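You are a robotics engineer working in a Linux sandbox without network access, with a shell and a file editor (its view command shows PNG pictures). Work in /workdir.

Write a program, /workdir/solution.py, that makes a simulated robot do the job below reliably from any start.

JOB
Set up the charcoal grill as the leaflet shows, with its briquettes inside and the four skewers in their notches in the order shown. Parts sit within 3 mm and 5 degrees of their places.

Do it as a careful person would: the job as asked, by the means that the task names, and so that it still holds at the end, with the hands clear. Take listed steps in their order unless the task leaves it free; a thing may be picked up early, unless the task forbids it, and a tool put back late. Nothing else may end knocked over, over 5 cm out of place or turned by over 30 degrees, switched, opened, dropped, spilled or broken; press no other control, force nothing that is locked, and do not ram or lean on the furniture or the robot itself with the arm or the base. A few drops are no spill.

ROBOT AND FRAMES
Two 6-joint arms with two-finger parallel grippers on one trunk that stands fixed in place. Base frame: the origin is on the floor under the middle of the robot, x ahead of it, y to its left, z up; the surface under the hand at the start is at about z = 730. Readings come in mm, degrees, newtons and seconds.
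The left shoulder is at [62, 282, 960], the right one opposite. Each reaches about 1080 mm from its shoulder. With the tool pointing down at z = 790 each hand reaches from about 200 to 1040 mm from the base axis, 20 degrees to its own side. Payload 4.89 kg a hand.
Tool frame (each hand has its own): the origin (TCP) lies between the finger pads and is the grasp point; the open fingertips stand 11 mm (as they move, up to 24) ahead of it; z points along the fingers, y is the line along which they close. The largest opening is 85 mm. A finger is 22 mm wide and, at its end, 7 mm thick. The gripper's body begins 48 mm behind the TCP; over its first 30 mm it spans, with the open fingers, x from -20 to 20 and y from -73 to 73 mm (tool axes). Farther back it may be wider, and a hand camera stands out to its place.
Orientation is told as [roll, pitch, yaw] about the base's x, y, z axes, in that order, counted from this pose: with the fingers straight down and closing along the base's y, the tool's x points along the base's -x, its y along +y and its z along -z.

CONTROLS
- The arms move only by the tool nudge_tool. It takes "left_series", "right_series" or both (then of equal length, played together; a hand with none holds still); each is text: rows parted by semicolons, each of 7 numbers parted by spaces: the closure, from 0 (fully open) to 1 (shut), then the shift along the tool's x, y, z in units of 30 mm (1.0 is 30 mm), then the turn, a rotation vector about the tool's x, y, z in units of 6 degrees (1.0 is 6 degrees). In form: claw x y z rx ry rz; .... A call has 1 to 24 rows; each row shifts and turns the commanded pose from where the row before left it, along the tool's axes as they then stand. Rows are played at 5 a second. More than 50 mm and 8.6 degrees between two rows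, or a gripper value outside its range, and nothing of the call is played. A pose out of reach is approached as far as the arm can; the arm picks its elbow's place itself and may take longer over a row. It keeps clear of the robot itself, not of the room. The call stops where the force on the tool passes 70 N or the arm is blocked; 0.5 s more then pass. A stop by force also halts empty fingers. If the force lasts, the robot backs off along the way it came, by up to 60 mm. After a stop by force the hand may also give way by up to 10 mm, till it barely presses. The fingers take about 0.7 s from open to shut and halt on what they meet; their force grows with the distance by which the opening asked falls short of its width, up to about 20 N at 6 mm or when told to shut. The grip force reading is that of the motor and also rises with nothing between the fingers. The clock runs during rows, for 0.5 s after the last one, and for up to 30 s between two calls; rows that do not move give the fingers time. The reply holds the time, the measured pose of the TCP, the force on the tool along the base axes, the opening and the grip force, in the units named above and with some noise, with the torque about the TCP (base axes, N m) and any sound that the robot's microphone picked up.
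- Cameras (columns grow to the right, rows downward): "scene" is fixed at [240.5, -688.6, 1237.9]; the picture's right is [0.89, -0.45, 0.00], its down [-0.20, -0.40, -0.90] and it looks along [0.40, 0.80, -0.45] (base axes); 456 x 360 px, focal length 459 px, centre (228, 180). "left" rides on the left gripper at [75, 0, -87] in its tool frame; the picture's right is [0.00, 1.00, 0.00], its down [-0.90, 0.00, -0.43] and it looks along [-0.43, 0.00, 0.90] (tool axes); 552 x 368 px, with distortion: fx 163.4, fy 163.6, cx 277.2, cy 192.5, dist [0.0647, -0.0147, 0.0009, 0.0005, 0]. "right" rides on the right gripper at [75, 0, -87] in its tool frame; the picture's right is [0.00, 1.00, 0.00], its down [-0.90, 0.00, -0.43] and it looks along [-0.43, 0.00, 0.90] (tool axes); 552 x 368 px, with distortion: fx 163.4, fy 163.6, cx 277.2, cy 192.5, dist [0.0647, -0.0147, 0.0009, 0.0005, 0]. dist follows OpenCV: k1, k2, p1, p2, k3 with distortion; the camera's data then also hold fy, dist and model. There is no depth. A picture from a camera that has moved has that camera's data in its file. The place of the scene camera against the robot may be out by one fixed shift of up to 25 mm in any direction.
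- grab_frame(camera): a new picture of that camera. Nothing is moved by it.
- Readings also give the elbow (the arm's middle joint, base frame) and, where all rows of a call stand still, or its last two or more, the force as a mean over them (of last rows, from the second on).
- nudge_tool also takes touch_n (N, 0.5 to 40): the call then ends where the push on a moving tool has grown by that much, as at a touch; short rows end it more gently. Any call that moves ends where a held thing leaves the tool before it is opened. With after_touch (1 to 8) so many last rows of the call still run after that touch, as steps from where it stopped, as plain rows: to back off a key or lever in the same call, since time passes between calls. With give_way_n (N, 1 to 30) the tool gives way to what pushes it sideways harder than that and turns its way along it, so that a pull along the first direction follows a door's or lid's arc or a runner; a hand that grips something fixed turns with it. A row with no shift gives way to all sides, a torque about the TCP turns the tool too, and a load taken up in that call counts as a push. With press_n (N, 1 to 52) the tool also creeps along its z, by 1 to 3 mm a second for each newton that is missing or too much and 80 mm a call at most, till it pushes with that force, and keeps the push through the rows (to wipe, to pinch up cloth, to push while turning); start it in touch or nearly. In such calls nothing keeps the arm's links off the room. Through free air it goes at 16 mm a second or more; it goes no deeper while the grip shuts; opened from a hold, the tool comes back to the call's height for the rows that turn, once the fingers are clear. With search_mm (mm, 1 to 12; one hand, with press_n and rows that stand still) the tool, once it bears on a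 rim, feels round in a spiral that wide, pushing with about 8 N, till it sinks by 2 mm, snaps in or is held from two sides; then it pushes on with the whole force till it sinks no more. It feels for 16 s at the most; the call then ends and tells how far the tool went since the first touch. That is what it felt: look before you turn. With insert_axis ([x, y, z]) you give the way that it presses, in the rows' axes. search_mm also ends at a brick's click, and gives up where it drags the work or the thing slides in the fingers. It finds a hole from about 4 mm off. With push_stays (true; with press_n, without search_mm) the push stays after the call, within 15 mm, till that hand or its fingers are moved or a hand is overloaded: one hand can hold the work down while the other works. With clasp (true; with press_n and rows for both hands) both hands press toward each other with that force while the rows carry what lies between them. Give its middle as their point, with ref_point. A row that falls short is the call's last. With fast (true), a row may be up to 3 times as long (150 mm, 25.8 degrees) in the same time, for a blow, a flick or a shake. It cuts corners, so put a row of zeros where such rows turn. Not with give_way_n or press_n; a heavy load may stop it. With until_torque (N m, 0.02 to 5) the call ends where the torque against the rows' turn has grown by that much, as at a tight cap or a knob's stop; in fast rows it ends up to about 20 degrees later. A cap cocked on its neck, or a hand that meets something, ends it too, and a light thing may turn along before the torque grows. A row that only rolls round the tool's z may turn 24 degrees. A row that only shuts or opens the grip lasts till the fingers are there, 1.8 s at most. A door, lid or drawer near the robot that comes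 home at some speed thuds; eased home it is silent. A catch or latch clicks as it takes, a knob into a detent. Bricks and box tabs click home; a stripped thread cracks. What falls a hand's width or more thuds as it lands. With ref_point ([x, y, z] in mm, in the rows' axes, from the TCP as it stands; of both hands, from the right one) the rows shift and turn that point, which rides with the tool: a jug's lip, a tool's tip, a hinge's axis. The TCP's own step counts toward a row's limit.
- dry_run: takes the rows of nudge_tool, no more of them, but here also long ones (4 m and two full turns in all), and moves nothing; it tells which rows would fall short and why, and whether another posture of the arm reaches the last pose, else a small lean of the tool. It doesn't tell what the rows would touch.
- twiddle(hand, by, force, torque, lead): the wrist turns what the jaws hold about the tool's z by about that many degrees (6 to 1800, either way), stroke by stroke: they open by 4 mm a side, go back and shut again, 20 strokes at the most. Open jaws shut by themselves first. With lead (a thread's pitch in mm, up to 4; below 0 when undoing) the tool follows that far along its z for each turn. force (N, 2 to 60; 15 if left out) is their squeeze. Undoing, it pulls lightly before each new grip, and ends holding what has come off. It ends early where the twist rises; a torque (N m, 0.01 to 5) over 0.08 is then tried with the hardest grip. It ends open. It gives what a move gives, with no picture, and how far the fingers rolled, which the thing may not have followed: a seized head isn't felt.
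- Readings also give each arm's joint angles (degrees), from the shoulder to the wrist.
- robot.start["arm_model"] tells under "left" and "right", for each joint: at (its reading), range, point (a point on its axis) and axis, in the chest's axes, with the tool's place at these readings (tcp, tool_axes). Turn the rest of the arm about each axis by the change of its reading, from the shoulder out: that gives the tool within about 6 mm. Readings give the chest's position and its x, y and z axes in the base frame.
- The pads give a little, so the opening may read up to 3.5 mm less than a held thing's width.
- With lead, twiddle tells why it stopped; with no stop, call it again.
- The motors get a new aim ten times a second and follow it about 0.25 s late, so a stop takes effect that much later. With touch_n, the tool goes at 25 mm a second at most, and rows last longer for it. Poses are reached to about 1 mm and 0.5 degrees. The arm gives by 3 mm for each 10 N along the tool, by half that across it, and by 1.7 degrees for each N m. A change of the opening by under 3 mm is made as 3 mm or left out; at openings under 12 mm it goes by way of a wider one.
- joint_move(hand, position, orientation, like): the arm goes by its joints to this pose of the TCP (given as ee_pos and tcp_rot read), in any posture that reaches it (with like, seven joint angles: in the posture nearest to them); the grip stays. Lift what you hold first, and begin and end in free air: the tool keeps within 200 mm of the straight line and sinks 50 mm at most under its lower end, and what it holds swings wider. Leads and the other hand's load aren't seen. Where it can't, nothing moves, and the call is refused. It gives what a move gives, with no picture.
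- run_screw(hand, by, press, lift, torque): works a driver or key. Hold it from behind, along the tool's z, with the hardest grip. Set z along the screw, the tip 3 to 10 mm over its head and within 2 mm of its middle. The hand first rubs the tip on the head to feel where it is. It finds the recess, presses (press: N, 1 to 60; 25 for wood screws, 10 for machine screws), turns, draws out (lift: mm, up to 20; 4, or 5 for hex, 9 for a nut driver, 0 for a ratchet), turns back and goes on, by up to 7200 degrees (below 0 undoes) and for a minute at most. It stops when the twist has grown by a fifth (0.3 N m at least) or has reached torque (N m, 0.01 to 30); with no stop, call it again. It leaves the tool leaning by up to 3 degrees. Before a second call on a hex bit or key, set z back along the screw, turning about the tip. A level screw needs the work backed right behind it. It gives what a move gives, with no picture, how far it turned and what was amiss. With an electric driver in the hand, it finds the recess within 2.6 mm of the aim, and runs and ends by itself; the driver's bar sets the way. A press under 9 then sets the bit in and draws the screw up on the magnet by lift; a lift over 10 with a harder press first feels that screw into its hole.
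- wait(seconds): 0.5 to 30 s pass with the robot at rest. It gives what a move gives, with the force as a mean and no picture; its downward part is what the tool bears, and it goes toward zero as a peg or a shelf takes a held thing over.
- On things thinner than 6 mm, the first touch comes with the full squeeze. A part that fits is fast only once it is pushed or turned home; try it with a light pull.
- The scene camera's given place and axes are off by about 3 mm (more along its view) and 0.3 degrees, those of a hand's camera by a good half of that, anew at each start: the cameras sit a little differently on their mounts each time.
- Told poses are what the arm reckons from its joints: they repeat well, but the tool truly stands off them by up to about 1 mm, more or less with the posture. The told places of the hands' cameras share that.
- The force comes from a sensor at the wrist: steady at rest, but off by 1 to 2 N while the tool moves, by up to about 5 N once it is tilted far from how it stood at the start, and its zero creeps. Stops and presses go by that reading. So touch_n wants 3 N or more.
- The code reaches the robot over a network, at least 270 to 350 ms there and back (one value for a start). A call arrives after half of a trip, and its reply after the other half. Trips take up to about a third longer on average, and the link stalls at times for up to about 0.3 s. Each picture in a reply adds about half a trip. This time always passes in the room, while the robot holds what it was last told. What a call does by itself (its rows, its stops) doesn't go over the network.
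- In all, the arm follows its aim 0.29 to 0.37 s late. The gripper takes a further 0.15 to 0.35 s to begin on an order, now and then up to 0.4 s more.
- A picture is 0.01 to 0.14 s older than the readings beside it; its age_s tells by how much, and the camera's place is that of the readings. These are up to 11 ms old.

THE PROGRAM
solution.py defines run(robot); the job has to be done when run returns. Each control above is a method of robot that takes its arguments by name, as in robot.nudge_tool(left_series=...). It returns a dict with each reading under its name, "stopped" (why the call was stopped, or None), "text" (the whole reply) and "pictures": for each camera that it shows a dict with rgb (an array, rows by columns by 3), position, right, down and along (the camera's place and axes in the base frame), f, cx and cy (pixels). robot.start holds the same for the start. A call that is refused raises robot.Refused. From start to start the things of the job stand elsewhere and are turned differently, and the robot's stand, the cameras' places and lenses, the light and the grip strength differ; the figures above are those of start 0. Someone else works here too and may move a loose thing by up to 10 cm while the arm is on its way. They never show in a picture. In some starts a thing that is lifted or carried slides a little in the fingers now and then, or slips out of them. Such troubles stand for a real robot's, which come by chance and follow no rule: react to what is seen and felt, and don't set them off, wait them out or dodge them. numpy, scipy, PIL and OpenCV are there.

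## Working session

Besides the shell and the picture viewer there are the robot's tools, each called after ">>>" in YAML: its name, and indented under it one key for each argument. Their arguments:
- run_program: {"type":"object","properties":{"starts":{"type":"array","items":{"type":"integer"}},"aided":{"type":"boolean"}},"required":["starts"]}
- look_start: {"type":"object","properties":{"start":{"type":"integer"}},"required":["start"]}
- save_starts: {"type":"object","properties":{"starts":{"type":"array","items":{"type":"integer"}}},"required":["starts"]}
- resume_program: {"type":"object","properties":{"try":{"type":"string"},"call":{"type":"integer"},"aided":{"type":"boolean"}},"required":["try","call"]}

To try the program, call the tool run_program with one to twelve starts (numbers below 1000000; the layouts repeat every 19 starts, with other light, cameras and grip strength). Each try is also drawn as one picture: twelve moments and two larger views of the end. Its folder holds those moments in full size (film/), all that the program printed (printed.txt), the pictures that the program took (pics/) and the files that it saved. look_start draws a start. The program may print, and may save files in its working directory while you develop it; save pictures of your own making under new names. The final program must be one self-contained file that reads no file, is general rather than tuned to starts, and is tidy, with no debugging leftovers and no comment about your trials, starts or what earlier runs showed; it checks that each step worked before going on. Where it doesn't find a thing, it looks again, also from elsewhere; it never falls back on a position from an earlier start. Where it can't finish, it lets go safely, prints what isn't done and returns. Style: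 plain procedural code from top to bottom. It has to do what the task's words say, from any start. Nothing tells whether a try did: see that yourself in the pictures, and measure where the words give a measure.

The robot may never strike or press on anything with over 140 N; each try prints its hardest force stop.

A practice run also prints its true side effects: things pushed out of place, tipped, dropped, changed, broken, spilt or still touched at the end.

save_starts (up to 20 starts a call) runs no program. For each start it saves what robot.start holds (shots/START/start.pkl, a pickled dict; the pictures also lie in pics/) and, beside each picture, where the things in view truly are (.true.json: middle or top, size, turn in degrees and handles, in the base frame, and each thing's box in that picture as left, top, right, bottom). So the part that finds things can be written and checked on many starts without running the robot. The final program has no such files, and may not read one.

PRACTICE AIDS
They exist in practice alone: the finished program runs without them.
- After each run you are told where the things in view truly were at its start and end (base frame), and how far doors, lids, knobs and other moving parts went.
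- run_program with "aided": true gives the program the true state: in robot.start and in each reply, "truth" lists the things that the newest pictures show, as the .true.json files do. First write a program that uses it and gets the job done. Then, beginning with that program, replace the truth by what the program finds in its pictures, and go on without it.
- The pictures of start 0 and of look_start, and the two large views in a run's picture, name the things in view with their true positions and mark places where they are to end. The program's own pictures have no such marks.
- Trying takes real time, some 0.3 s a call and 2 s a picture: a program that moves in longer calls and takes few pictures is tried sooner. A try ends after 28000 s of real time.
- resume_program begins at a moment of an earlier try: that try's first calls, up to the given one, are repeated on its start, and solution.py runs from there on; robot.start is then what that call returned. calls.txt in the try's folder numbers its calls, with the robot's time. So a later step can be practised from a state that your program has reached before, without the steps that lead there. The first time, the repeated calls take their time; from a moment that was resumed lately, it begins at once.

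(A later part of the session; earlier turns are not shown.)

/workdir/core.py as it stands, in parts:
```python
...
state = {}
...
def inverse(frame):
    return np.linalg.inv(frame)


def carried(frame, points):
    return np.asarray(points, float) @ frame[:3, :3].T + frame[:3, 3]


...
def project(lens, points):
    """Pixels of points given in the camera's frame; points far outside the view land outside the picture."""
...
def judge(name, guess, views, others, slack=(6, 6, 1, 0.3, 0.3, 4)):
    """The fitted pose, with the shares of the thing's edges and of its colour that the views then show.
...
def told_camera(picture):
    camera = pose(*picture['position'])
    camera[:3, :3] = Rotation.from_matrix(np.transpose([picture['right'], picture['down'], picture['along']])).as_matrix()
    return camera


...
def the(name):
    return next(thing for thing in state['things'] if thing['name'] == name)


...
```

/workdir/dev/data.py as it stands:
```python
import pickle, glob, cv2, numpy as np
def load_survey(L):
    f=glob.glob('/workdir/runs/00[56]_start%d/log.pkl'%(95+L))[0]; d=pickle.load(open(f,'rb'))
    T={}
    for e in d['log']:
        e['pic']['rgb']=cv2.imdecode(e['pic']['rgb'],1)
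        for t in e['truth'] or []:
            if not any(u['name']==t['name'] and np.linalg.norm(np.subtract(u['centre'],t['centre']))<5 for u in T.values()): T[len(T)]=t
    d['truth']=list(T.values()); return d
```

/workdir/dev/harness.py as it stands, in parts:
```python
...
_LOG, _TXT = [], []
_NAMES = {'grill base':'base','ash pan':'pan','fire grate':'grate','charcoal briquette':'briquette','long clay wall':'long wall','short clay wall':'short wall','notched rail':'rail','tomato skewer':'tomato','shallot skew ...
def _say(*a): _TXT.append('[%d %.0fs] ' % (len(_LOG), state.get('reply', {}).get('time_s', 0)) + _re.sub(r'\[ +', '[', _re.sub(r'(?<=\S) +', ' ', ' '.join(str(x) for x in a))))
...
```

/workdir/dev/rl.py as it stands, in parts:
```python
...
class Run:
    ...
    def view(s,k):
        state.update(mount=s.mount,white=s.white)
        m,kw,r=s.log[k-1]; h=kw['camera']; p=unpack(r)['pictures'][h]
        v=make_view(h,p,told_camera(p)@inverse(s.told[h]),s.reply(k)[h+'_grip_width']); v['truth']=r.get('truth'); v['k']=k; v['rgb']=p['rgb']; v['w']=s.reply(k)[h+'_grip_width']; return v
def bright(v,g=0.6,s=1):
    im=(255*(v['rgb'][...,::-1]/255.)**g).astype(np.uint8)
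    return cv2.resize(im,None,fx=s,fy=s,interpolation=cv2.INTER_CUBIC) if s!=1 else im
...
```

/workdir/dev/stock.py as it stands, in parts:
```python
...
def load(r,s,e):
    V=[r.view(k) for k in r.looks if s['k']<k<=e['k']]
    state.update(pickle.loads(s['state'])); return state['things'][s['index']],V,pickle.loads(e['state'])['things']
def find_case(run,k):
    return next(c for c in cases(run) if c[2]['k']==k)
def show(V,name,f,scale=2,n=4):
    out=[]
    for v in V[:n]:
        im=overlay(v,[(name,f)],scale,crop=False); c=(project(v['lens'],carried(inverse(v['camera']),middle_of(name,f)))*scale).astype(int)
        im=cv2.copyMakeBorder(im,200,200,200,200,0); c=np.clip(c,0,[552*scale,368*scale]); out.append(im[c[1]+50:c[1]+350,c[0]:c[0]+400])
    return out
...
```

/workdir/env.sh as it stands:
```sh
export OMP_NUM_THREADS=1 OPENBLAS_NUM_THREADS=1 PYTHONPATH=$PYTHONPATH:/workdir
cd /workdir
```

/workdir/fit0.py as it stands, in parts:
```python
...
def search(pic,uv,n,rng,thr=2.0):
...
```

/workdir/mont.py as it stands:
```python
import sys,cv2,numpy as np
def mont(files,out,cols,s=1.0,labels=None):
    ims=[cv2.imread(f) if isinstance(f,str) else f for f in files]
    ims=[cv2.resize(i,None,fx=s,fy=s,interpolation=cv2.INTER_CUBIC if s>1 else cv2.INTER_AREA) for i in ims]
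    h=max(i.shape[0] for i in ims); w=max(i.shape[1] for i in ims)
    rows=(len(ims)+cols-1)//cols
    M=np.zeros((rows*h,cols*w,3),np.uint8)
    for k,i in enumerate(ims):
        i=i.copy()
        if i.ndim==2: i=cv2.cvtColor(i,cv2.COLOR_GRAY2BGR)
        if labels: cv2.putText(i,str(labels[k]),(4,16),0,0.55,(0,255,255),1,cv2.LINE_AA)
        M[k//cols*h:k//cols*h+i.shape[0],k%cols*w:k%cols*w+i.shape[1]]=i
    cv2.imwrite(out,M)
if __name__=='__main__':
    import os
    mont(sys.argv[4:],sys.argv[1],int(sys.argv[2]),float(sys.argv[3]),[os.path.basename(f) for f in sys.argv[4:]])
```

```bash
cd /workdir && cat > dev/ev.sh <<'E'
#!/bin/sh
# events of runs, without the parts that stayed placed
for d in "$@"; do echo "== $d"; awk '/ locate /{was=($0 ~ /placed/)} /LOCATED/{ if (was && $0 ~ /placed/) next } /INJECT|DROPPED|left the tool|LOCATED|TROUBLE|RELAY|blocked|gone|Error|FELL/{print}' runs/$d/log.txt | sed 's/stopped in row.*the held thing left.*/SLIP/; s/^\[\([0-9]*\) [0-9]*s\] */\1 /; s/\([0-9]\)\.[0-9]* /\1 /3g' | cut -c1-130 | head -${N:-40}; done
E
chmod +x dev/ev.sh; sed -i 's/; s\/\\(\[0-9\]\\)\\.\[0-9\]\* \/\\1 \/3g//' dev/ev.sh; dev/ev.sh 019_start318 019_start319 019_start320 019_start321 019_start322 019_start323
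```

```text
== 019_start318
30 INJECT on ('short wall', 'long wall', 'tomato', 'pepper')
160 ==== plan briquette [552.9 538.8 729.1 -0. -0. -16.1] left across 27 tilts 16 16 to [549.1 426. 730. 0. 0. -45. ] RELAY 5.4
175 LOCATED briquette 1.16 [618.8 594.2 727.9 0. -0. -18.1] ERR [1.6 0.7 -2.4] -0.1 tilt 0/0.0
187 LOCATED briquette 1.16 [618.4 594.3 727.4 0. -0. -18.3] ERR [1.3 0.7 -2.9] -0.3 tilt 0/0.0
187 ==== plan briquette [618.4 594.3 727.4 0. -0. -18.3] left across 27 tilts 24 24 to [609.1 426. 730. 0. 0. -45. ] RELAY 7.2
233 !! DROPPED short wall row 4 [616.0, 110.4, 924.0]
245 LOCATED short wall 0.68 [605.9 109.5 735.4 -0. -0. -89.6] ERR [1.4 -10.1 -2.6] 0.4 tilt 0/0.0
256 LOCATED short wall 1.09 [616.2 111.4 735.4 0.1 0. -89.9] ERR [-0.4 0.2 -2.6] 0.1 tilt 0/0.1
315 !! DROPPED long wall row 5 [551.4, 158.4, 893.6]
327 LOCATED long wall 0.93 [551.9 162.3 793.1 0.7 15.4 -93.4] ERR [6.9 0.2 -2.5] -0.4 tilt 15/15.5
373 !! DROPPED long wall row 2 [696.2, 169.7, 811.6]
385 LOCATED long wall 1.14 [697.1 171.4 735.4 0.1 -0.1 -90.3] ERR [-0.4 0. -2.6] -0.3 tilt 0/0.1
525 !! DROPPED pepper row 3 [486.6, 38.3, 889.9]
538 LOCATED pepper 1.02 [433.8 -49.9 759.4 -0. -0. 21.6] 
549 LOCATED pepper 1.03 [433.1 -50.3 759.1 -0. -0.2 21.5] 
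== 019_start319
30 INJECT on ('short wall', 'long wall', 'tomato', 'pepper')
161 ==== plan briquette [899.9 700.2 729.7 -0. -0. -12.8] left across 27 tilts 16 16 to [771.1 566. 730. 0. 0. 0. ] RELAY 6.6
209 !! DROPPED short wall row 4 [726.0, 349.1, 924.3]
222 LOCATED short wall 0.94 [725.3 350.6 736.6 0.1 -0. -92.3] ERR [-1.6 0.2 -1.4] 0.7 tilt 0/0.1
255 !! DROPPED short wall row 10 [618.6, 369.7, 927.7]
267 LOCATED short wall 1.01 [681.6 364.3 751.7 88.6 -1.5 65.5] ERR [1.8 -0.5 -0.4] 0.5 tilt 90/88.6
278 LOCATED short wall 1.09 [681.2 363.7 751.7 90.2 0.2 65. ] ERR [0.8 -1.5 -0.4] -0.0 tilt 90/89.8
278 !! TROUBLE the short wall cannot be reached
289 !! DROPPED long wall row 3 [635.4, 320.7, 928.3]
302 LOCATED long wall 1.00 [639.1 297.6 754.1 -82.9 0.1 -80.3] ERR [-1.4 1.7 0.4] 0.7 tilt 98/82.9
302 !! TROUBLE the long wall cannot be reached
349 insert -> blocked
379 insert -> blocked
440 insert -> blocked
470 insert -> blocked
511 insert -> blocked
552 insert -> blocked
593 insert -> blocked
634 insert -> blocked
675 insert -> blocked
716 insert -> blocked
757 insert -> blocked
798 insert -> blocked
839 insert -> blocked
880 insert -> blocked
921 insert -> blocked
962 insert -> blocked
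978 !! TROUBLE the rail would not go in
1073 LOCATED pepper 0.87 [588.8 258.8 830.4 2.1 -1.8 10.2] 
1073 LOCATED tomato 0.84 [578.4 377. 831.2 -0.4 -2.6 -7.5] ERR [0.3 1. 0.2] -0.5 tilt 24/2.6
1073 LOCATED garlic 0.77 [585.4 303.6 830.6 -0.2 -2.2 10.6] 
1073 LOCATED short wall 0.58 [701.9 337.5 738.2 -0. 0. 99.2] ERR [-16.9 -7.3 25.2] 21.2 tilt 71/0.0
1097 LOCATED short wall 0.71 [722.1 350. 755.6 -47.3 -10. 81.9] ERR [2.6 -25.8 17.7] 3.9 tilt 71/48.1
1097 ==== plan short wall [722.1 350. 755.6 -47.3 -10. 81.9] left across 70 tilts 57 34 to [810.4 566. 771.5 -0. -90. 0. ] RELAY 1
1101 ==== plan short wall [728.6 357.2 755.3 -47.3 -9.9 80.2] left across 70 tilts 57 34 to [810.4 566. 771.5 -0. -90. 0. ] RELAY 
1116 LOCATED short wall 0.67 [728.5 357.9 745.5 -28.7 -4.2 86.4] ERR [7. -30.2 15. ] 8.4 tilt 71/29.0
1127 LOCATED short wall 0.58 [707. 350.6 738.2 -0. -0. 85.6] ERR [-1.2 -15.1 25.2] 7.6 tilt 71/0.0
1139 LOCATED short wall 0.62 [705.6 352.1 737.6 0. 0. 87. ] ERR [-0.2 -13.7 24.6] 9.0 tilt 71/0.0
1150 LOCATED short wall 0.61 [706.3 351.6 738.4 -0. 0. 82.6] ERR [0.5 -14.4 25.4] 4.6 tilt 71/0.1
1162 LOCATED short wall 0.59 [705.5 353. 738.4 0. 0. 86.7] ERR [0.8 -13.5 25.4] 8.7 tilt 71/0.0
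== 019_start320
30 INJECT on ('pan', 'grate', 'briquette', 'rail')
44 !! DROPPED pan row 16 [668.3, 101.7, 788.9]
56 LOCATED pan 0.88 [667.4 102. 752.7 -5.9 2.3 -89.4] ERR [0.4 0.6 -2.3] -0.4 tilt 4/6.4
66 call left {} [672.2, 100.8, 885.5] F [0.4, 0.3, -0.5] w 65.7 SLIP
78 LOCATED pan 0.84 [669.3 102. 749.4 0.1 -0. 91.4] placed ERR [-1. -0.3 -3.6] 0.4 tilt 2/0.1
92 !! DROPPED grate row 8 [668.6, 99.8, 821.2]
105 LOCATED grate 1.02 [672.2 94.3 759.5 -0.1 -0.4 -89.4] ERR [0.6 0.2 -2.6] -0.4 tilt 0/0.4
201 !! DROPPED briquette row 2 [767.2, 349.3, 888.7]
214 LOCATED briquette 0.99 [840.1 231.7 728.5 0. -0. -66.3] ERR [0.4 -0. -1.8] 0.7 tilt 60/0.0
225 LOCATED briquette 1.09 [840.4 232. 727.7 0. 0. -66.8] ERR [0.2 0.3 -2.6] 0.2 tilt 60/0.0
370 insert -> blocked
384 call left {} [795.4, 155.3, 831.9] F [0.4, 0.1, -0.9] w 0.0 SLIP
396 LOCATED short wall 1.09 [795.4 152.7 735.4 0. 0.1 -93.7] ERR [0.4 0.4 -2.6] 0.3 tilt 0/0.1
478 !! DROPPED rail row 1 [719.7, 99.9, 874.3]
492 LOCATED rail 1.09 [720.3 100.6 820.3 0.3 0.1 -89.3] placed ERR [0.5 1.3 0.3] -0.3 tilt 0/0.3
507 !! DROPPED rail row 0 [619.7, 99.5, 875.5]
518 LOCATED rail 1.07 [620.5 99.2 820.5 0.2 0. -89.4] placed ERR [-0.2 0.5 0.5] -0.4 tilt 0/0.2
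518 LOCATED long wall 0.93 [732.1 98. 739.9 0. 0.1 -89. ] ERR [3.3 12. -10.1] -0.0 tilt 0/0.1
518 !! TROUBLE the long wall cannot be reached
== 019_start321
30 INJECT on ('briquette', 'rail', 'tomato', 'shallot', 'garlic', 'pepper')
84 !! DROPPED briquette row 2 [700.0, 264.4, 784.7]
96 LOCATED briquette 1.06 [700.1 264.7 729.9 0. -0. 70.8] ERR [0.3 1.1 -0.4] -0.2 tilt 0/0.0
127 call left {} [709.4, 341.5, 873.0] F [-0.5, 0.2, 0.2] w 40.5 SLIP
140 LOCATED briquette 1.12 [709.1 341.6 730.3 -0. -0. -70.3] ERR [-0.8 -0.6 0. ] -0.3 tilt 0/0.0
359 !! DROPPED rail row 1 [756.8, -37.0, 891.5]
372 LOCATED rail 1.05 [782.9 -136.1 729.8 0. -0. -90.4] ERR [2.1 -0.1 -0.2] -0.4 tilt 0/0.0
383 LOCATED rail 1.03 [782.9 -135.5 730.3 0. -0.1 -90.5] ERR [1.5 -0.1 0.3] -0.5 tilt 0/0.1
418 !! DROPPED rail row 0 [620.5, 105.1, 878.5]
431 LOCATED rail 0.96 [620.2 105. 820. 0.2 -0. 91.2] placed ERR [-1. -0.2 0. ] 0.2 tilt 0/0.2
431 LOCATED long wall 0.78 [732.8 105.1 738.6 -0. 0. -88.5] ERR [3.3 12.7 -11.4] 0.5 tilt 0/0.0
431 !! TROUBLE the long wall cannot be reached
443 !! DROPPED tomato row 9 [668.4, 149.2, 889.2]
456 LOCATED tomato 0.87 [669.1 49.3 841.2 -0.1 -0.6 0.5] ERR [0.1 -0.7 0.2] -0.5 tilt 23/0.6
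467 LOCATED tomato 0.98 [669.2 49.3 840.3 -1.3 -0.2 0.4] ERR [0.2 -0.7 -0.7] -0.6 tilt 23/1.3
497 !! DROPPED shallot row 2 [674.6, -70.2, 802.2]
509 LOCATED shallot 1.02 [674.4 -71. 757.9 0. -0. -1.8] ERR [-0.5 -2. -0.1] 0.2 tilt 23/0.0
545 !! DROPPED garlic row 4 [671.4, 83.5, 861.8]
557 LOCATED garlic 0.79 [670.7 82.5 827.9 0. 0.1 2.3] placed 
569 !! DROPPED pepper row 2 [673.1, 10.9, 889.8]
582 LOCATED pepper 0.90 [673.7 -69. 758. 0.1 -0. -1.5] 
582 LOCATED briquette 0.63 [474.4 80. 729.9 -0. 0. 0.5] ERR [-195.5 5.6 -42.4] 89.5 tilt 0/0.0
593 LOCATED pepper 0.96 [673.8 -68.7 757.9 0.1 -0. -1.8] 
593 ==== plan briquette [474.4 80. 729.9 -0. 0. 0.5] left across 56 tilts 0 0 to [551.1 370. 730. 0. 0. 45. ] RELAY 2.4
607 LOCATED briquette 0.56 [285.5 96.2 757.8 -90. -0. -26.2] ERR [-339.4 26.2 -167.2] 62.8 tilt 0/90.0
607 LOCATED briquette 0.79 [665.4 237.4 759.7 62.6 6.8 -84.7] ERR [-64. -26.9 -6.3] 3.3 tilt 0/62.8
618 LOCATED briquette 0.60 [145.6 201.1 734.5 -1.6 32.4 -0.5] ERR [-414.6 36.1 -309.5] 87.5 tilt 0/32.5
618 ==== plan briquette [145.6 201.1 734.5 -1.6 32.4 -0.5] left across 56 tilts 17 16 to [551.1 370. 730. 0. 0. 45. ] RELAY 3.3
625 !! FELL SHORT
625 !! TROUBLE the left arm was stopped on its way
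625 !! TROUBLE the briquette cannot be reached
== 019_start322
30 INJECT on ('pan', 'grate', 'short wall', 'long wall')
41 !! DROPPED pan row 4 [642.0, 262.9, 883.4]
54 LOCATED pan 0.93 [614. 432.4 729.5 0. -0. -88.9] ERR [-0.4 -0. -0.5] 0.1 tilt 0/0.0
64 LOCATED pan 0.96 [614.2 432. 730. -0. -0. -88.8] ERR [-0. 0.2 -0.1] 0.2 tilt 0/0.0
99 !! DROPPED grate row 3 [705.4, 325.5, 881.4]
111 LOCATED grate 1.14 [757.7 436. 729.4 -0.1 -0. 68.9] ERR [-1.1 -0.1 -0.6] -0.1 tilt 0/0.1
122 LOCATED grate 1.15 [757.8 435.8 729.7 -0. 0. 68.8] ERR [-1.2 -0.2 -0.4] -0.2 tilt 0/0.0
228 ==== plan briquette [819.8 640.8 730.6 0. -0. 34.4] left across 27 tilts 40 40 to [821.1 466. 730. 0. 0. 0. ] RELAY 9.3
242 LOCATED briquette 1.28 [882.1 590.3 729.8 0. 0. 34. ] ERR [-0.3 -0.6 -0.5] -0.0 tilt 0/0.0
254 LOCATED briquette 1.25 [882.2 590.2 729.7 -0. -0. 33.8] ERR [-0.3 -0.8 -0.6] -0.2 tilt 0/0.0
309 call left {} [829.7, 265.1, 923.0] F [-0.3, -0.9, -0.3] w 0.0 SLIP
322 LOCATED short wall 1.16 [773.7 268.4 732.3 -62.7 0.6 -100.3] ERR [1.3 1.7 -0.3] -0.3 tilt 117/62.7
322 !! TROUBLE the short wall cannot be reached
334 !! DROPPED long wall row 5 [702.3, 225.8, 927.9]
347 LOCATED long wall 1.16 [734.6 216.7 729.8 12.9 0. -76.7] ERR [0.1 -0.3 -1.1] 0.3 tilt 13/12.9
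== 019_start323
30 INJECT on ('briquette', 'rail', 'tomato', 'shallot', 'garlic', 'pepper')
75 LOCATED grate 1.05 [629.8 474.7 729.9 -0. -0. 66.7] ERR [0.1 -0.8 -0.1] -0.3 tilt 0/0.0
118 !! DROPPED briquette row 2 [575.3, 164.4, 863.7]
130 LOCATED briquette 1.03 [577.1 162.4 771.1 0.1 -0. 87.8] placed ERR [-0.6 -0.2 -1.2] -0.2 tilt 0/0.1
168 !! DROPPED briquette row 8 [571.9, 70.2, 828.6]
180 LOCATED briquette 0.96 [572.4 71.3 771.1 -0.1 -0. 87.8] placed ERR [0.3 -0.4 -1.2] -0.2 tilt 0/0.1
188 !! DROPPED briquette row 0 [755.3, 392.6, 774.7]
202 LOCATED briquette 1.20 [754.4 392.5 730. 0. -0. 50. ] ERR [-0.1 -0.6 -0.3] -0.0 tilt 0/0.0
254 !! DROPPED briquette row 10 [573.2, 97.1, 822.3]
266 LOCATED briquette 0.97 [574.1 102.1 771.2 -0.1 0. 88.3] placed ERR [0.1 -0.1 -1.1] -1.7 tilt 0/0.1
403 call right {} [823.6, -92.2, 791.5] F [0.6, -0.5, -0.6] w 0.0 SLIP
417 LOCATED rail 1.18 [823.2 -93. 731.8 0.1 0. 83.1] ERR [0. -0.2 1.8] 0.1 tilt 0/0.1
449 !! DROPPED rail row 10 [523.6, 105.4, 888.7]
462 LOCATED rail 1.07 [567.5 50.6 814.2 -0.6 10.4 86.9] ERR [-0.2 0.4 2.1] -0.1 tilt 10/10.4
493 !! DROPPED tomato row 0 [523.2, -155.5, 888.5]
506 LOCATED tomato 1.05 [515.9 -195.2 771.5 -0.4 0.7 11.6] ERR [0. 0.8 1.5] 0.6 tilt 23/0.8
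539 !! DROPPED shallot row 4 [555.2, 76.9, 890.0]
551 LOCATED shallot 1.08 [507.9 -58.2 742.7 -0. 0.1 4. ] ERR [-0. 0.8 0.7] 0.0 tilt 158/0.1
562 LOCATED shallot 1.08 [507.7 -58.7 743. -0. 0.4 4. ] ERR [-0.3 0.4 1. ] -0.0 tilt 158/0.4
562 LOCATED long wall 0.82 [832.6 136.8 763.1 66.7 16. -57.9] ERR [83.5 78.3 -144.3] 34.1 tilt 0/67.7
562 ==== plan long wall [832.6 136.8 763.1 66.7 16. -57.9] left across 70 tilts 44 34 to [662.1 394.7 821.5 135. 90. 0. ] RELAY 9.
576 LOCATED long wall 1.04 [624. 100.1 751. -0.1 0.1 88.6] placed ERR [-0.8 0.1 1. ] 0.6 tilt 0/0.2
639 !! DROPPED pepper row 1 [500.2, -185.1, 795.1]
652 LOCATED pepper 0.97 [496. -167.7 760. -0. 0.1 12.9] 
```

```bash
cd /workdir && sed -i "s/'pepper skewer'/'chilli skewer'/" dev/harness.py dev/lab.py; cat > dev/seg.sh <<'E'
#!/bin/sh
# dev/seg.sh run from to : log lines between two call numbers, without the multi-view fits
awk -v a=$2 -v b=$3 '{k=substr($1,2)+0} k>=a && k<=b' runs/$1/log.txt | grep -vE "${4:-judge[234]|    fit |locate |LOCATED.*placed}" | sed 's/^\[\([0-9]*\) [0-9]*s\] */\1 /; s/ vs aim.*//; s/stopped in row.*the held thing left.*/SLIP/' | cut -c1-170
E
chmod +x dev/seg.sh; dev/seg.sh 019_start312 531 552 | grep -v " look "; echo; dev/seg.sh 019_start313 208 240 "judge[234]|locate | look "; echo; dev/seg.sh 019_start320 352 385 "judge[234]|locate | look |fit short"
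```

```text
531 LOCATED garlic 0.81 [517.4 35.2 828.5 -0.4 0. 5.3] 
531 !! STOCK -> garlic [517.4 35.2 828.5 -0.4 0. 5.3] 
531 ==== plan garlic [517.4 35.2 828.5 -0.4 0. 5.3] right across 15.3 tilts 0 0 to [-22. 0. -90.] 2.4
534 judge1 garlic d [-0.4 -0.3 0.6 0. -0.1 -0. ] 0.62 0.62 
536 judge1 garlic d [0.6 -0.3 0.2 0. -0.1 -0. ] 0.60 0.58 
542 !! TAKE STOCK garlic [517.7 34.6 828.6 -0.4 -0.1 5.2]
551 LOCATED garlic 0.85 [518.3 35.2 828.7 -0. -0.1 5.6] 
551 !! STOCK -> garlic [518.3 35.2 828.7 -0. -0.1 5.6] 
551 pick_up -> False
551 ==== plan garlic [518.3 35.2 828.7 -0. -0.1 5.6] right across 15.3 tilts 0 0 to [-22. 0. -90.] 2.4

208 judge1 briquette d [0.1 0.1 0. 0. -0. -0.2] 1.00 0.95 ERR [0.6 -0.1 -0.4] -0.3 tilt 0/0.0 
213 pick_up -> True
214 fit briquette d [-0.4 0. -0.1 0. 0. -0. ] 1.00 ERR [0.3 -0.9 0. ] -0.2 tilt 0/0.1
214 fit briquette d [-0.5 0. -0. 0. 0.3 -0. ] 1.00 ERR [0.3 -0.9 0.1] -0.2 tilt 0/0.2
214 fit briquette d [-0.3 -0. 7. 0. -0.7 -0. ] 1.00 ERR [0.3 -0.9 0.1] -0.2 tilt 0/0.8
214 fit briquette d [-2.5 0. -0.3 0.1 -0.2 -0.1] 0.37 ERR [-2. -0.9 -15.2] -0.2 tilt 0/0.3
214 fit briquette d [1.3 0. 2.3 0.1 0.2 -0.1] 0.39 ERR [2. -0.9 -20.6] -0.2 tilt 0/0.1
214 HELD briquette True d [-0.4 0. -0.1 0. 0. -0. ] w 55.9 F 32.9 nominal ERR [0.7 -0.9 0.1] -0.1 tilt 0/0.1
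216 fit briquette d [-0. 0. -0. 0. -0. -0.] 0.03 ERR [0.5 -0.2 3.9] 0.4 tilt 0/0.4
216 fit briquette d [-0.5 0. -4.1 0. -0.4 -0. ] 0.93 ERR [-0.1 -0.2 -0.2] 0.4 tilt 0/0.3
216 fit briquette d [-0.5 0. 2.8 0. -0.4 -0.1] 0.91 ERR [-0.1 -0.2 -0.3] 0.4 tilt 0/0.3
216 fit briquette d [-9. -0. 4.4 0.1 -0.2 -0.1] 0.73 ERR [-8.5 -0.3 -6.7] 0.3 tilt 0/0.3
216 fit briquette d [-3.1 0. 4.2 0. -0.3 -0. ] 0.69 ERR [-2.7 -0.3 -14.9] 0.4 tilt 0/0.3
216 HELD briquette False d [-0. 0. -0. 0. -0. -0.] w 55.9 F 32.9 nominal ERR [0.5 -0.2 3.9] 0.4 tilt 0/0.4
216 fit base d [-0.2 -0.7 -0.5 -0.2 0.2 0. ] 0.71 ERR [0.1 -0.9 0.1] 0.4 tilt 0/0.2
219 fit briquette d [0.1 0. 0.1 0. 0. -0. ] 0.06 ERR [0.4 -0.2 4.4] 0.4 tilt 0/0.4
219 fit briquette d [-0.6 0. -4.1 0.1 0.2 -0.1] 0.85 ERR [-0.3 -0.2 0.1] 0.3 tilt 0/0.4
219 fit briquette d [-0.4 0. 2.8 0. -0.4 -0.1] 0.98 ERR [-0.1 -0.2 0.1] 0.3 tilt 0/0.4
219 fit briquette d [-4.6 -0. -1.5 0.1 -0.2 -0.1] 0.85 ERR [-4.4 -0.2 -12.2] 0.3 tilt 0/0.4
219 fit briquette d [4.2 0. -6.1 0. 0.2 -0. ] 0.68 ERR [4.7 -0. -24.8] 0.4 tilt 0/0.5
219 HELD briquette False d [0.1 0. 0.1 0. 0. -0. ] w 55.9 F 32.6 nominal ERR [0.3 -0.2 4.3] 0.4 tilt 0/0.4
219 fit base d [-0.2 0.2 -1.4 0.1 -0. -0.1] 0.97 ERR [-0.3 -0.9 -0.8] 0.3 tilt 0/0.1
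221 call left {'touch_n': 5} [518.6, 236.5, 803.1] F [0.2, 0.0, 0.9] w 55.9 TOUCH 10 
223 fit briquette d [0.4 0. 0.2 0. 0. -0. ] 0.18 ERR [0.9 -0.9 4.9] 0.4 tilt 0/0.2
223 fit briquette d [-0.5 -0. -4.1 0. -0.2 -0.1] 0.80 ERR [-0.1 -1. 0.5] 0.4 tilt 0/0.4
223 fit briquette d [-0.4 0. 2.9 0. -0.3 -0.1] 0.75 ERR [-0. -0.9 0.5] 0.4 tilt 0/0.5
223 fit briquette d [-4.8 0. -1.2 0. -0.4 -0.1] 0.85 ERR [-4.5 -1. -11.6] 0.3 tilt 0/0.6
223 fit briquette d [-4.6 -0. 6.3 0.1 -0.1 -0.1] 0.85 ERR [-4.2 -1. -12. ] 0.3 tilt 0/0.3
223 HELD briquette False d [0.4 0. 0.2 0. 0. -0. ] w 55.9 F 32.5 nominal ERR [0.5 -0.9 4.6] 0.4 tilt 0/0.2
223 fit base d [0.5 -0.1 -1.6 0.1 -0. 0. ] 0.96 ERR [0.2 -1.1 -1. ] 0.4 tilt 0/0.1
225 fit briquette d [0.5 0. 0.3 0. 0. -0. ] 0.18 ERR [1. -1.1 4.9] 0.4 tilt 0/0.1
225 fit briquette d [-0.4 -0. -4.2 0. -0.3 -0. ] 0.84 ERR [0. -1.1 0.4] 0.4 tilt 0/0.5
225 fit briquette d [-0.4 0. 2.8 0. -0.3 -0. ] 0.82 ERR [0. -1. 0.4] 0.4 tilt 0/0.5
225 fit briquette d [-4.5 -0. -1.5 0.1 -0.7 -0.1] 0.91 ERR [-4.3 -1.1 -11.8] 0.3 tilt 0/0.9
225 fit briquette d [-4.5 -0. 6.3 0.1 -0.3 -0.1] 0.91 ERR [-4.2 -1.1 -12.1] 0.3 tilt 0/0.5
225 HELD briquette False d [0.5 0. 0.3 0. 0. -0. ] w 55.9 F 32.3 nominal ERR [0.5 -1.1 4.6] 0.4 tilt 0/0.2
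225 fit base d [-0.2 -0.1 -1.6 0.1 -0.1 -0. ] 0.94 ERR [-0.1 -1.1 -1. ] 0.4 tilt 0/0.1
227 call left {'touch_n': 7} [518.1, 235.1, 803.2] F [0.2, -0.3, 1.1] w 55.9 TOUCH 10 
228 insert -> blocked
231 call left {'touch_n': 6} [523.2, 420.1, 761.2] F [0.1, 0.1, 1.2] w 55.9 TOUCH 10 
231 let go at [246.6 7.3 6. 0.1 0.2 -41.4] F [0.1, 0.1, 1.2]
234 set_down -> None
234 ==== plan briquette [523.1 420. 730. 0. 0. 45. ] left across 56 tilts 0 0 to [62.6 0. -0. ] 2.8
236 judge1 briquette d [-0. -0.4 0.1 0. -0.1 -0.1] 1.00 0.96 ERR [0. -0.5 -0.2] -0.1 tilt 0/0.1 
238 judge1 briquette d [0.1 -0.1 -0.1 -0. -0. 0. ] 1.00 0.96 ERR [0.1 -0.6 -0.4] -0.0 tilt 0/0.0 

355 pick_up -> True
356 HELD short wall True d [-0.1 -0.1 -0.3 0. -0.3 0. ] w 10.0 F 43.5 nominal ERR [0.2 0.4 0.4] -0.3 tilt 0/0.1
358 HELD short wall False d [0.1 -0. -0. -0.2 0. -0. ] w 10.0 F 43.8 nominal ERR [-0.8 0.4 6.3] -0.1 tilt 5/5.5
358 fit base d [-0.9 -1.6 -2. -0.2 0.2 0.1] 0.73 ERR [-0.7 -1.6 -1.4] -0.0 tilt 0/0.3
361 HELD short wall False d [-0.1 -0.1 -0. -0.1 0. 0. ] w 10.0 F 43.9 nominal ERR [-0.8 0.8 7.2] -0.1 tilt 5/5.9
361 fit base d [-0.2 0.3 -1.8 -0.2 0.2 0. ] 0.75 ERR [-0.9 -1.3 -1.2] 0.0 tilt 0/0.3
363 call left {'touch_n': 5} [665.6, 0.0, 887.1] F [-1.1, 0.3, -0.8] w 10.0 TOUCH 8 
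365 HELD short wall False d [-0.2 -0.1 -0.1 -0.1 0. 0. ] w 10.0 F 43.9 nominal ERR [-0.8 1. 7. ] -0.1 tilt 5/5.9
365 fit base d [0.1 -0.1 -1.9 -0.3 0.2 0. ] 0.79 ERR [-0.7 -1.4 -1.3] 0.0 tilt 0/0.3
367 HELD short wall False d [-0.1 -0. -0.1 -0. -0. 0. ] w 10.0 F 43.7 nominal ERR [-0.2 0.7 6.7] 0.4 tilt 5/5.5
367 fit base d [0.1 -0.1 -1.9 -0.3 0.1 -0. ] 0.77 ERR [-0.7 -1.5 -1.3] 0.0 tilt 0/0.3
369 call left {'touch_n': 7} [667.1, 0.8, 888.1] F [0.4, 0.5, 0.7] w 10.0 TOUCH 9 
370 insert -> blocked
373 call left {'touch_n': 6} [796.0, 156.1, 810.5] F [0.3, 0.4, 0.4] w 10.0 TOUCH 8 
373 let go at [55.1 -126. 16.3 -0.6 0.4 175.4] F [0.3, 0.4, 0.4]
376 set_down -> None
376 ==== plan short wall [795.3 156.3 737.7 -0.1 0.2 -93.3] left across 10 tilts 0 0 to [-100.1 0. 90. ] 3.2
378 judge1 short wall d [0. 1.5 -0.2 -0. 0. 0.1] 0.76 0.86 ERR [-0.1 0.8 -0.5] 0.8 tilt 0/0.2 
380 judge1 short wall d [0.5 -0.8 -0. -0.1 0.1 -0.1] 0.90 0.84 ERR [0.4 0.1 -0.3] 0.7 tilt 0/0.3 
384 call left {} [795.4, 155.3, 831.9] F [0.4, 0.1, -0.9] w 0.0 SLIP
384 let go at [53.8 -125.4 37.8 -0.7 0.1 175.7] F [0.4, 0.1, -0.9]
```

```bash
cd /workdir && . ./env.sh && cat > tmp/a.py <<'E'
from dev.rl import *
r=Run('019_start312')
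for k in list(range(508,518))+list(range(537,542))+list(range(557,562))+list(range(576,590)):
    m,kw,x=r.log[k-1]
    if m!='grab_frame': print(k,x['right_ee_pos'],x['right_grip_width'],x['right_grasp_force'],kw['right_series'][:6],x['stopped'])
import re
tot={}
for f in glob.glob('runs/01[89]_*/log.txt'):
    for l in open(f):
        m=re.search(r'HELD (.*) (True|False) d .* nominal ERR \[(.*?)\] \S+ tilt (\d+)/(\S+)',l)
        if m:
            e=np.abs(np.array(m[3].split(),float)); big=max(e[0],e[2])>2.5
            tot.setdefault(m[1],{}).setdefault((m[2],'slid' if big else 'ok'),0); tot[m[1]][m[2],'slid' if big else 'ok']+=1
for k,v in tot.items(): print(k,v)
E
python tmp/a.py
```

```text
Traceback (most recent call last):
  File "/workdir/tmp/a.py", line 5, in <module>
    if m!='grab_frame': print(k,x['right_ee_pos'],x['right_grip_width'],x['right_grasp_force'],kw['right_series'][:6],x['stopped'])
                                                                                               ~~^^^^^^^^^^^^^^^^
KeyError: 'right_series'
```

```bash
cd /workdir && . ./env.sh && sed -i "s/kw\['right_series'\]\[:6\]/kw.get('right_series','')[:6]/" tmp/a.py && python tmp/a.py
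```

```text
508 [345.0, -399.6, 1079.6] 0.0 21.9  None
509 [425.5, -269.2, 883.6] 30.1 0.2 0.6470 None
511 [426.8, -272.1, 808.2] 30.1 0.0 0.6470 None
513 [426.6, -270.9, 808.3] 30.1 0.0 0.6470 None
514 [427.4, -270.7, 775.0] 30.1 0.0 0.6470 None
515 [427.4, -270.6, 775.1] 15.2 14.5 0.8764 None
516 [427.1, -270.7, 802.8] 15.2 14.4 0.8764 None
517 [426.7, -270.7, 885.2] 15.2 14.4 0.8764 None
537 [518.0, 35.4, 877.9] 30.1 0.0 0.6470 None
538 [517.8, 34.8, 845.0] 30.1 0.0 0.6470 None
539 [517.8, 34.8, 845.2] 24.0 26.7 0.8764 None
540 [518.4, 35.5, 845.2] 30.4 0.1 0.6470 None
541 [518.0, 35.1, 872.8] 30.4 0.1 0.6470 None
557 [518.4, 34.6, 878.8] 30.1 0.0 0.6470 None
558 [518.7, 34.5, 845.5] 30.1 0.0 0.6470 None
559 [518.7, 34.5, 845.8] 24.0 26.8 0.8764 None
560 [518.7, 34.5, 845.8] 30.4 0.0 0.6470 None
561 [518.5, 34.7, 873.7] 30.4 0.0 0.6470 None
577 [519.2, 34.3, 881.9] 30.1 0.1 0.6470 None
578 [519.1, 34.3, 847.6] 30.1 0.0 0.6470 None
579 [519.3, 34.4, 848.0] 14.4 11.2 0.8764 None
580 [518.9, 33.7, 875.1] 14.4 12.1 0.8764 None
581 [518.9, 33.8, 886.3] 14.4 10.9 0.8764 None
583 [519.6, 79.4, 885.6] 14.4 11.6 0.8764 None
585 [519.7, 79.3, 885.5] 14.4 11.8 0.8764 None
586 [520.1, 79.6, 865.3] 14.4 11.7 0.8764 None
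588 [519.3, 79.3, 865.2] 14.4 11.5 0.8764 None
589 [519.2, 79.0, 848.3] 14.4 11.5 0.8764 stopped in row 14 (right hand): the force on the tool changed by as much as was asked; the commanded pose now lies on the row's line, as far along as the tool got
pan {('True', 'ok'): 62, ('False', 'slid'): 1}
grate {('True', 'ok'): 70, ('False', 'slid'): 2}
briquette {('True', 'ok'): 415, ('False', 'ok'): 29, ('False', 'slid'): 20, ('True', 'slid'): 7}
short wall {('True', 'ok'): 124, ('False', 'ok'): 13, ('False', 'slid'): 22, ('True', 'slid'): 5}
long wall {('True', 'ok'): 151, ('True', 'slid'): 19, ('False', 'slid'): 9, ('False', 'ok'): 6}
rail {('True', 'ok'): 191, ('True', 'slid'): 4, ('False', 'slid'): 3}
tomato {('True', 'ok'): 58, ('False', 'ok'): 1}
shallot {('True', 'ok'): 59, ('False', 'ok'): 1}
```

```bash
cd /workdir && . ./env.sh && cat > tmp/a.py <<'E'
from dev.stock import *
r=Run('019_start312'); top=np.hstack([bright(r.view(k))[20:348,76:476] for k in (534,536,544,546)])
rows=[top]
for run,k in (('019_start313',157),('019_start319',278),('019_start319',302),('019_start322',322)):
    r,s,e=find_case(run,k); t,V,after=load(r,s,e); rows.append(np.hstack(show(V[-4:],t['name'],after[s['index']]['pose'])))
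cv2.imwrite('tmp/m.png',np.vstack(rows))
E
python tmp/a.py
```

```text
Traceback (most recent call last):
  File "/workdir/tmp/a.py", line 2, in <module>
    r=Run('019_start312'); top=np.hstack([bright(r.view(k))[20:348,76:476] for k in (534,536,544,546)])
                                                 ~~~~~~^^^
  File "/workdir/dev/rl.py", line 23, in view
    m,kw,r=s.log[k-1]; h=kw['camera']; p=unpack(r)['pictures'][h]
                         ~~^^^^^^^^^^
KeyError: 'camera'
```

View /workdir/tmp/m.png

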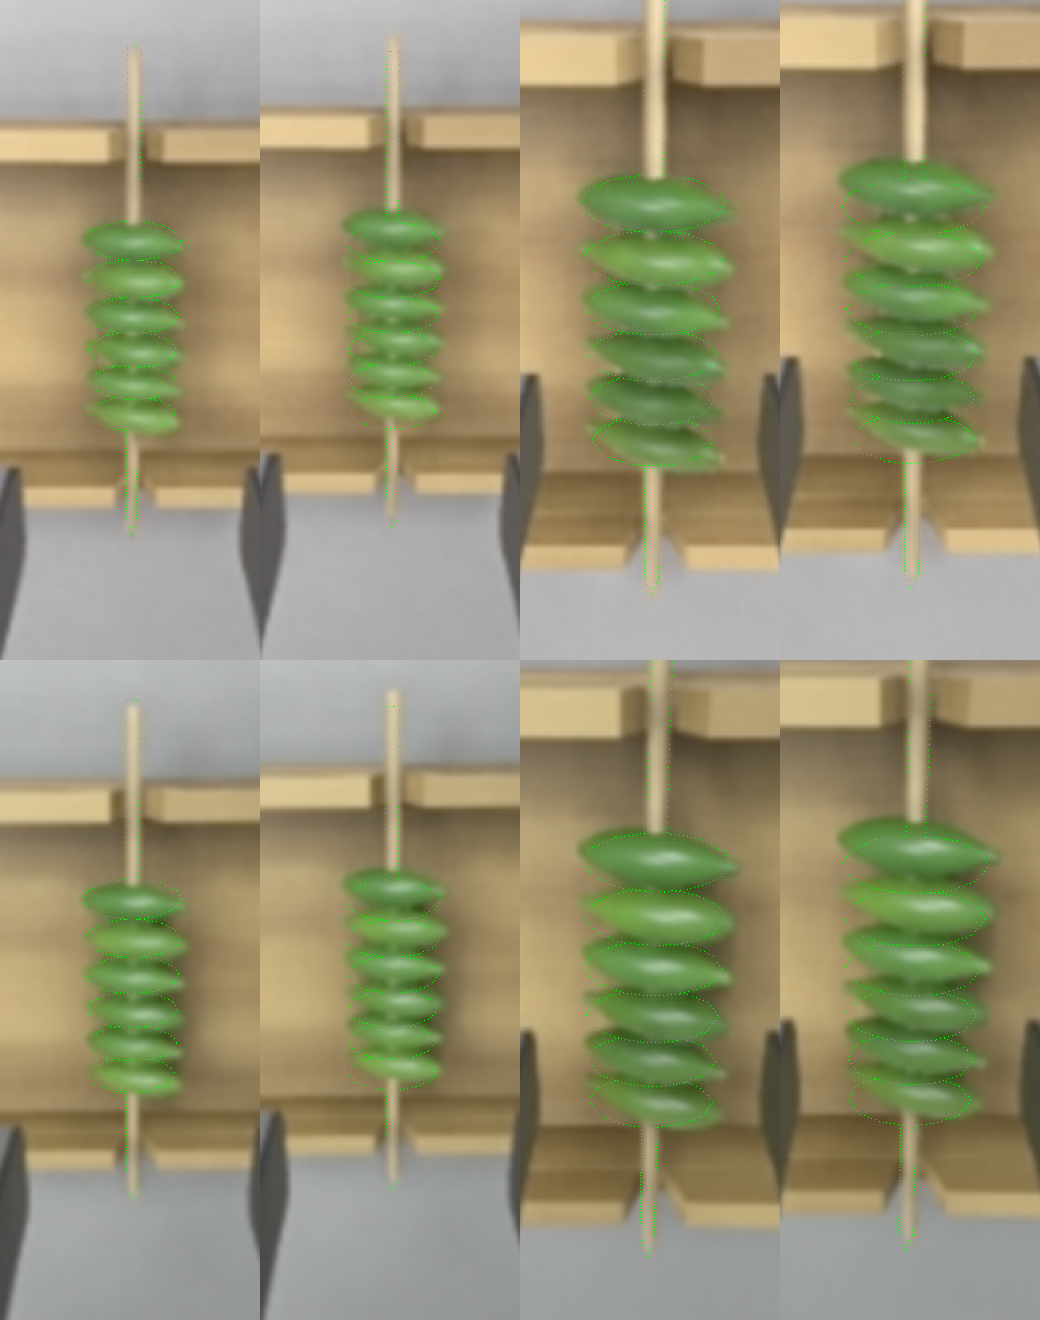

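```bash
cd /workdir && . ./env.sh && sed -i 's/for k in (534,536,544,546)/for k in [k for k in r.looks if k>533][:4]/' tmp/a.py && python tmp/a.py && echo ok
```

```text
ok
```

View /workdir/tmp/m.png

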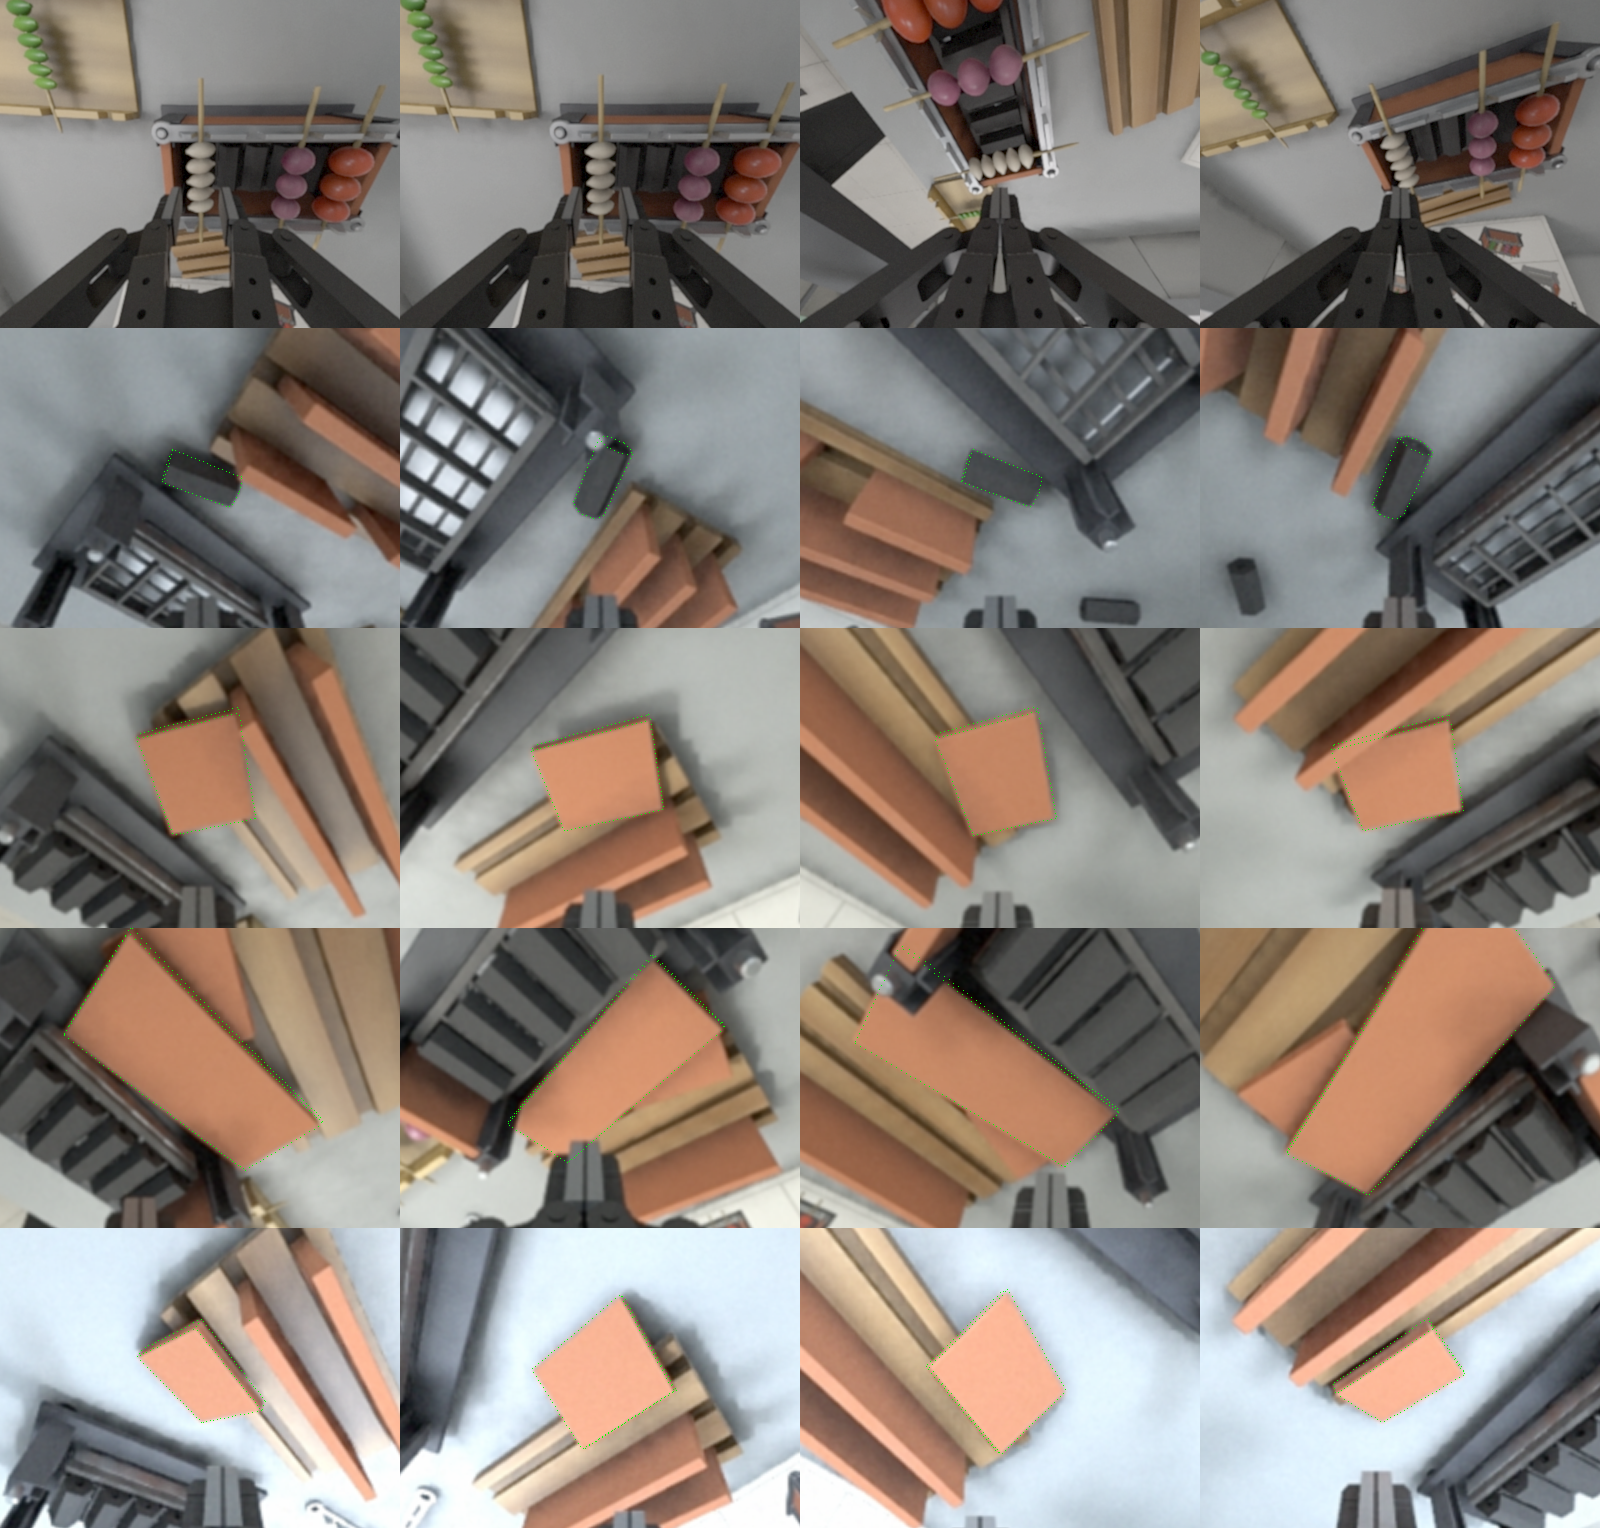

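```bash
cd /workdir && . ./env.sh && ls tmp | grep -i leaf; ls dev; cat > tmp/a.py <<'E'
from dev.rl import *
out=[]
for run in ('019_start312','019_start313','019_start315','019_start316','019_start318','019_start323'):
    r=Run(run); s=r.d['states'][0]; state.update(pickle.loads(s['state'])); L=the('leaflet')['pose']
    u,v=np.meshgrid(np.arange(210,-210,-0.8),np.arange(1,0,-1/380)); P=carried(L,np.dstack([20+v*127,u,30+v*237]))
    best=None
    for k in r.looks[::2]:
        m,kw,x=r.log[k-1]; p=x['pictures'][kw['camera']]; cam=told_camera(p); q=carried(inverse(cam),P[::95,::130]); px=project(p,q)
        if (px>0).all() and (px[...,0]<552).all() and (px[...,1]<368).all():
            a=cv2.contourArea(cv2.convexHull(px.reshape(-1,2).astype(np.float32)))
            if not best or a>best[0]: best=(a,k)
    if best:
        w=r.view(best[1]); px=project(w['lens'],carried(inverse(w['camera']),P)).astype(np.float32); out.append(cv2.remap(w['rgb'][...,::-1],px[...,0],px[...,1],cv2.INTER_CUBIC)); print(run,best)
cv2.imwrite('tmp/m.png',np.vstack([np.hstack((out+out)[:3]),np.hstack((out+out)[3:6])]))
E
python tmp/a.py
```

```text
basetest.py
cache.py
collect.py
data.py
ev.sh
exp_skewer.py
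exp_skewer2.py
exp_skewer3.py
harness.py
heldtest.py
hunttest.py
inj.py
lab.py
letgo.py
pancache.py
plantest.py
post.py
rl.py
searchsum.py
searchtest.py
seg.sh
skew.py
slides.py
stock.py
sub.py
track.pyTraceback (most recent call last):
  File "/workdir/tmp/a.py", line 14, in <module>
    cv2.imwrite('tmp/m.png',np.vstack([np.hstack((out+out)[:3]),np.hstack((out+out)[3:6])]))
                                       ~~~~~~~~~^^^^^^^^^^^^^^^
    return _nx.concatenate(arrs, 1, dtype=dtype, casting=casting)
           ~~~~~~~~~~~~~~~^^^^^^^^^^^^^^^^^^^^^^^^^^^^^^^^^^^^^^^
ValueError: need at least one array to concatenate
```

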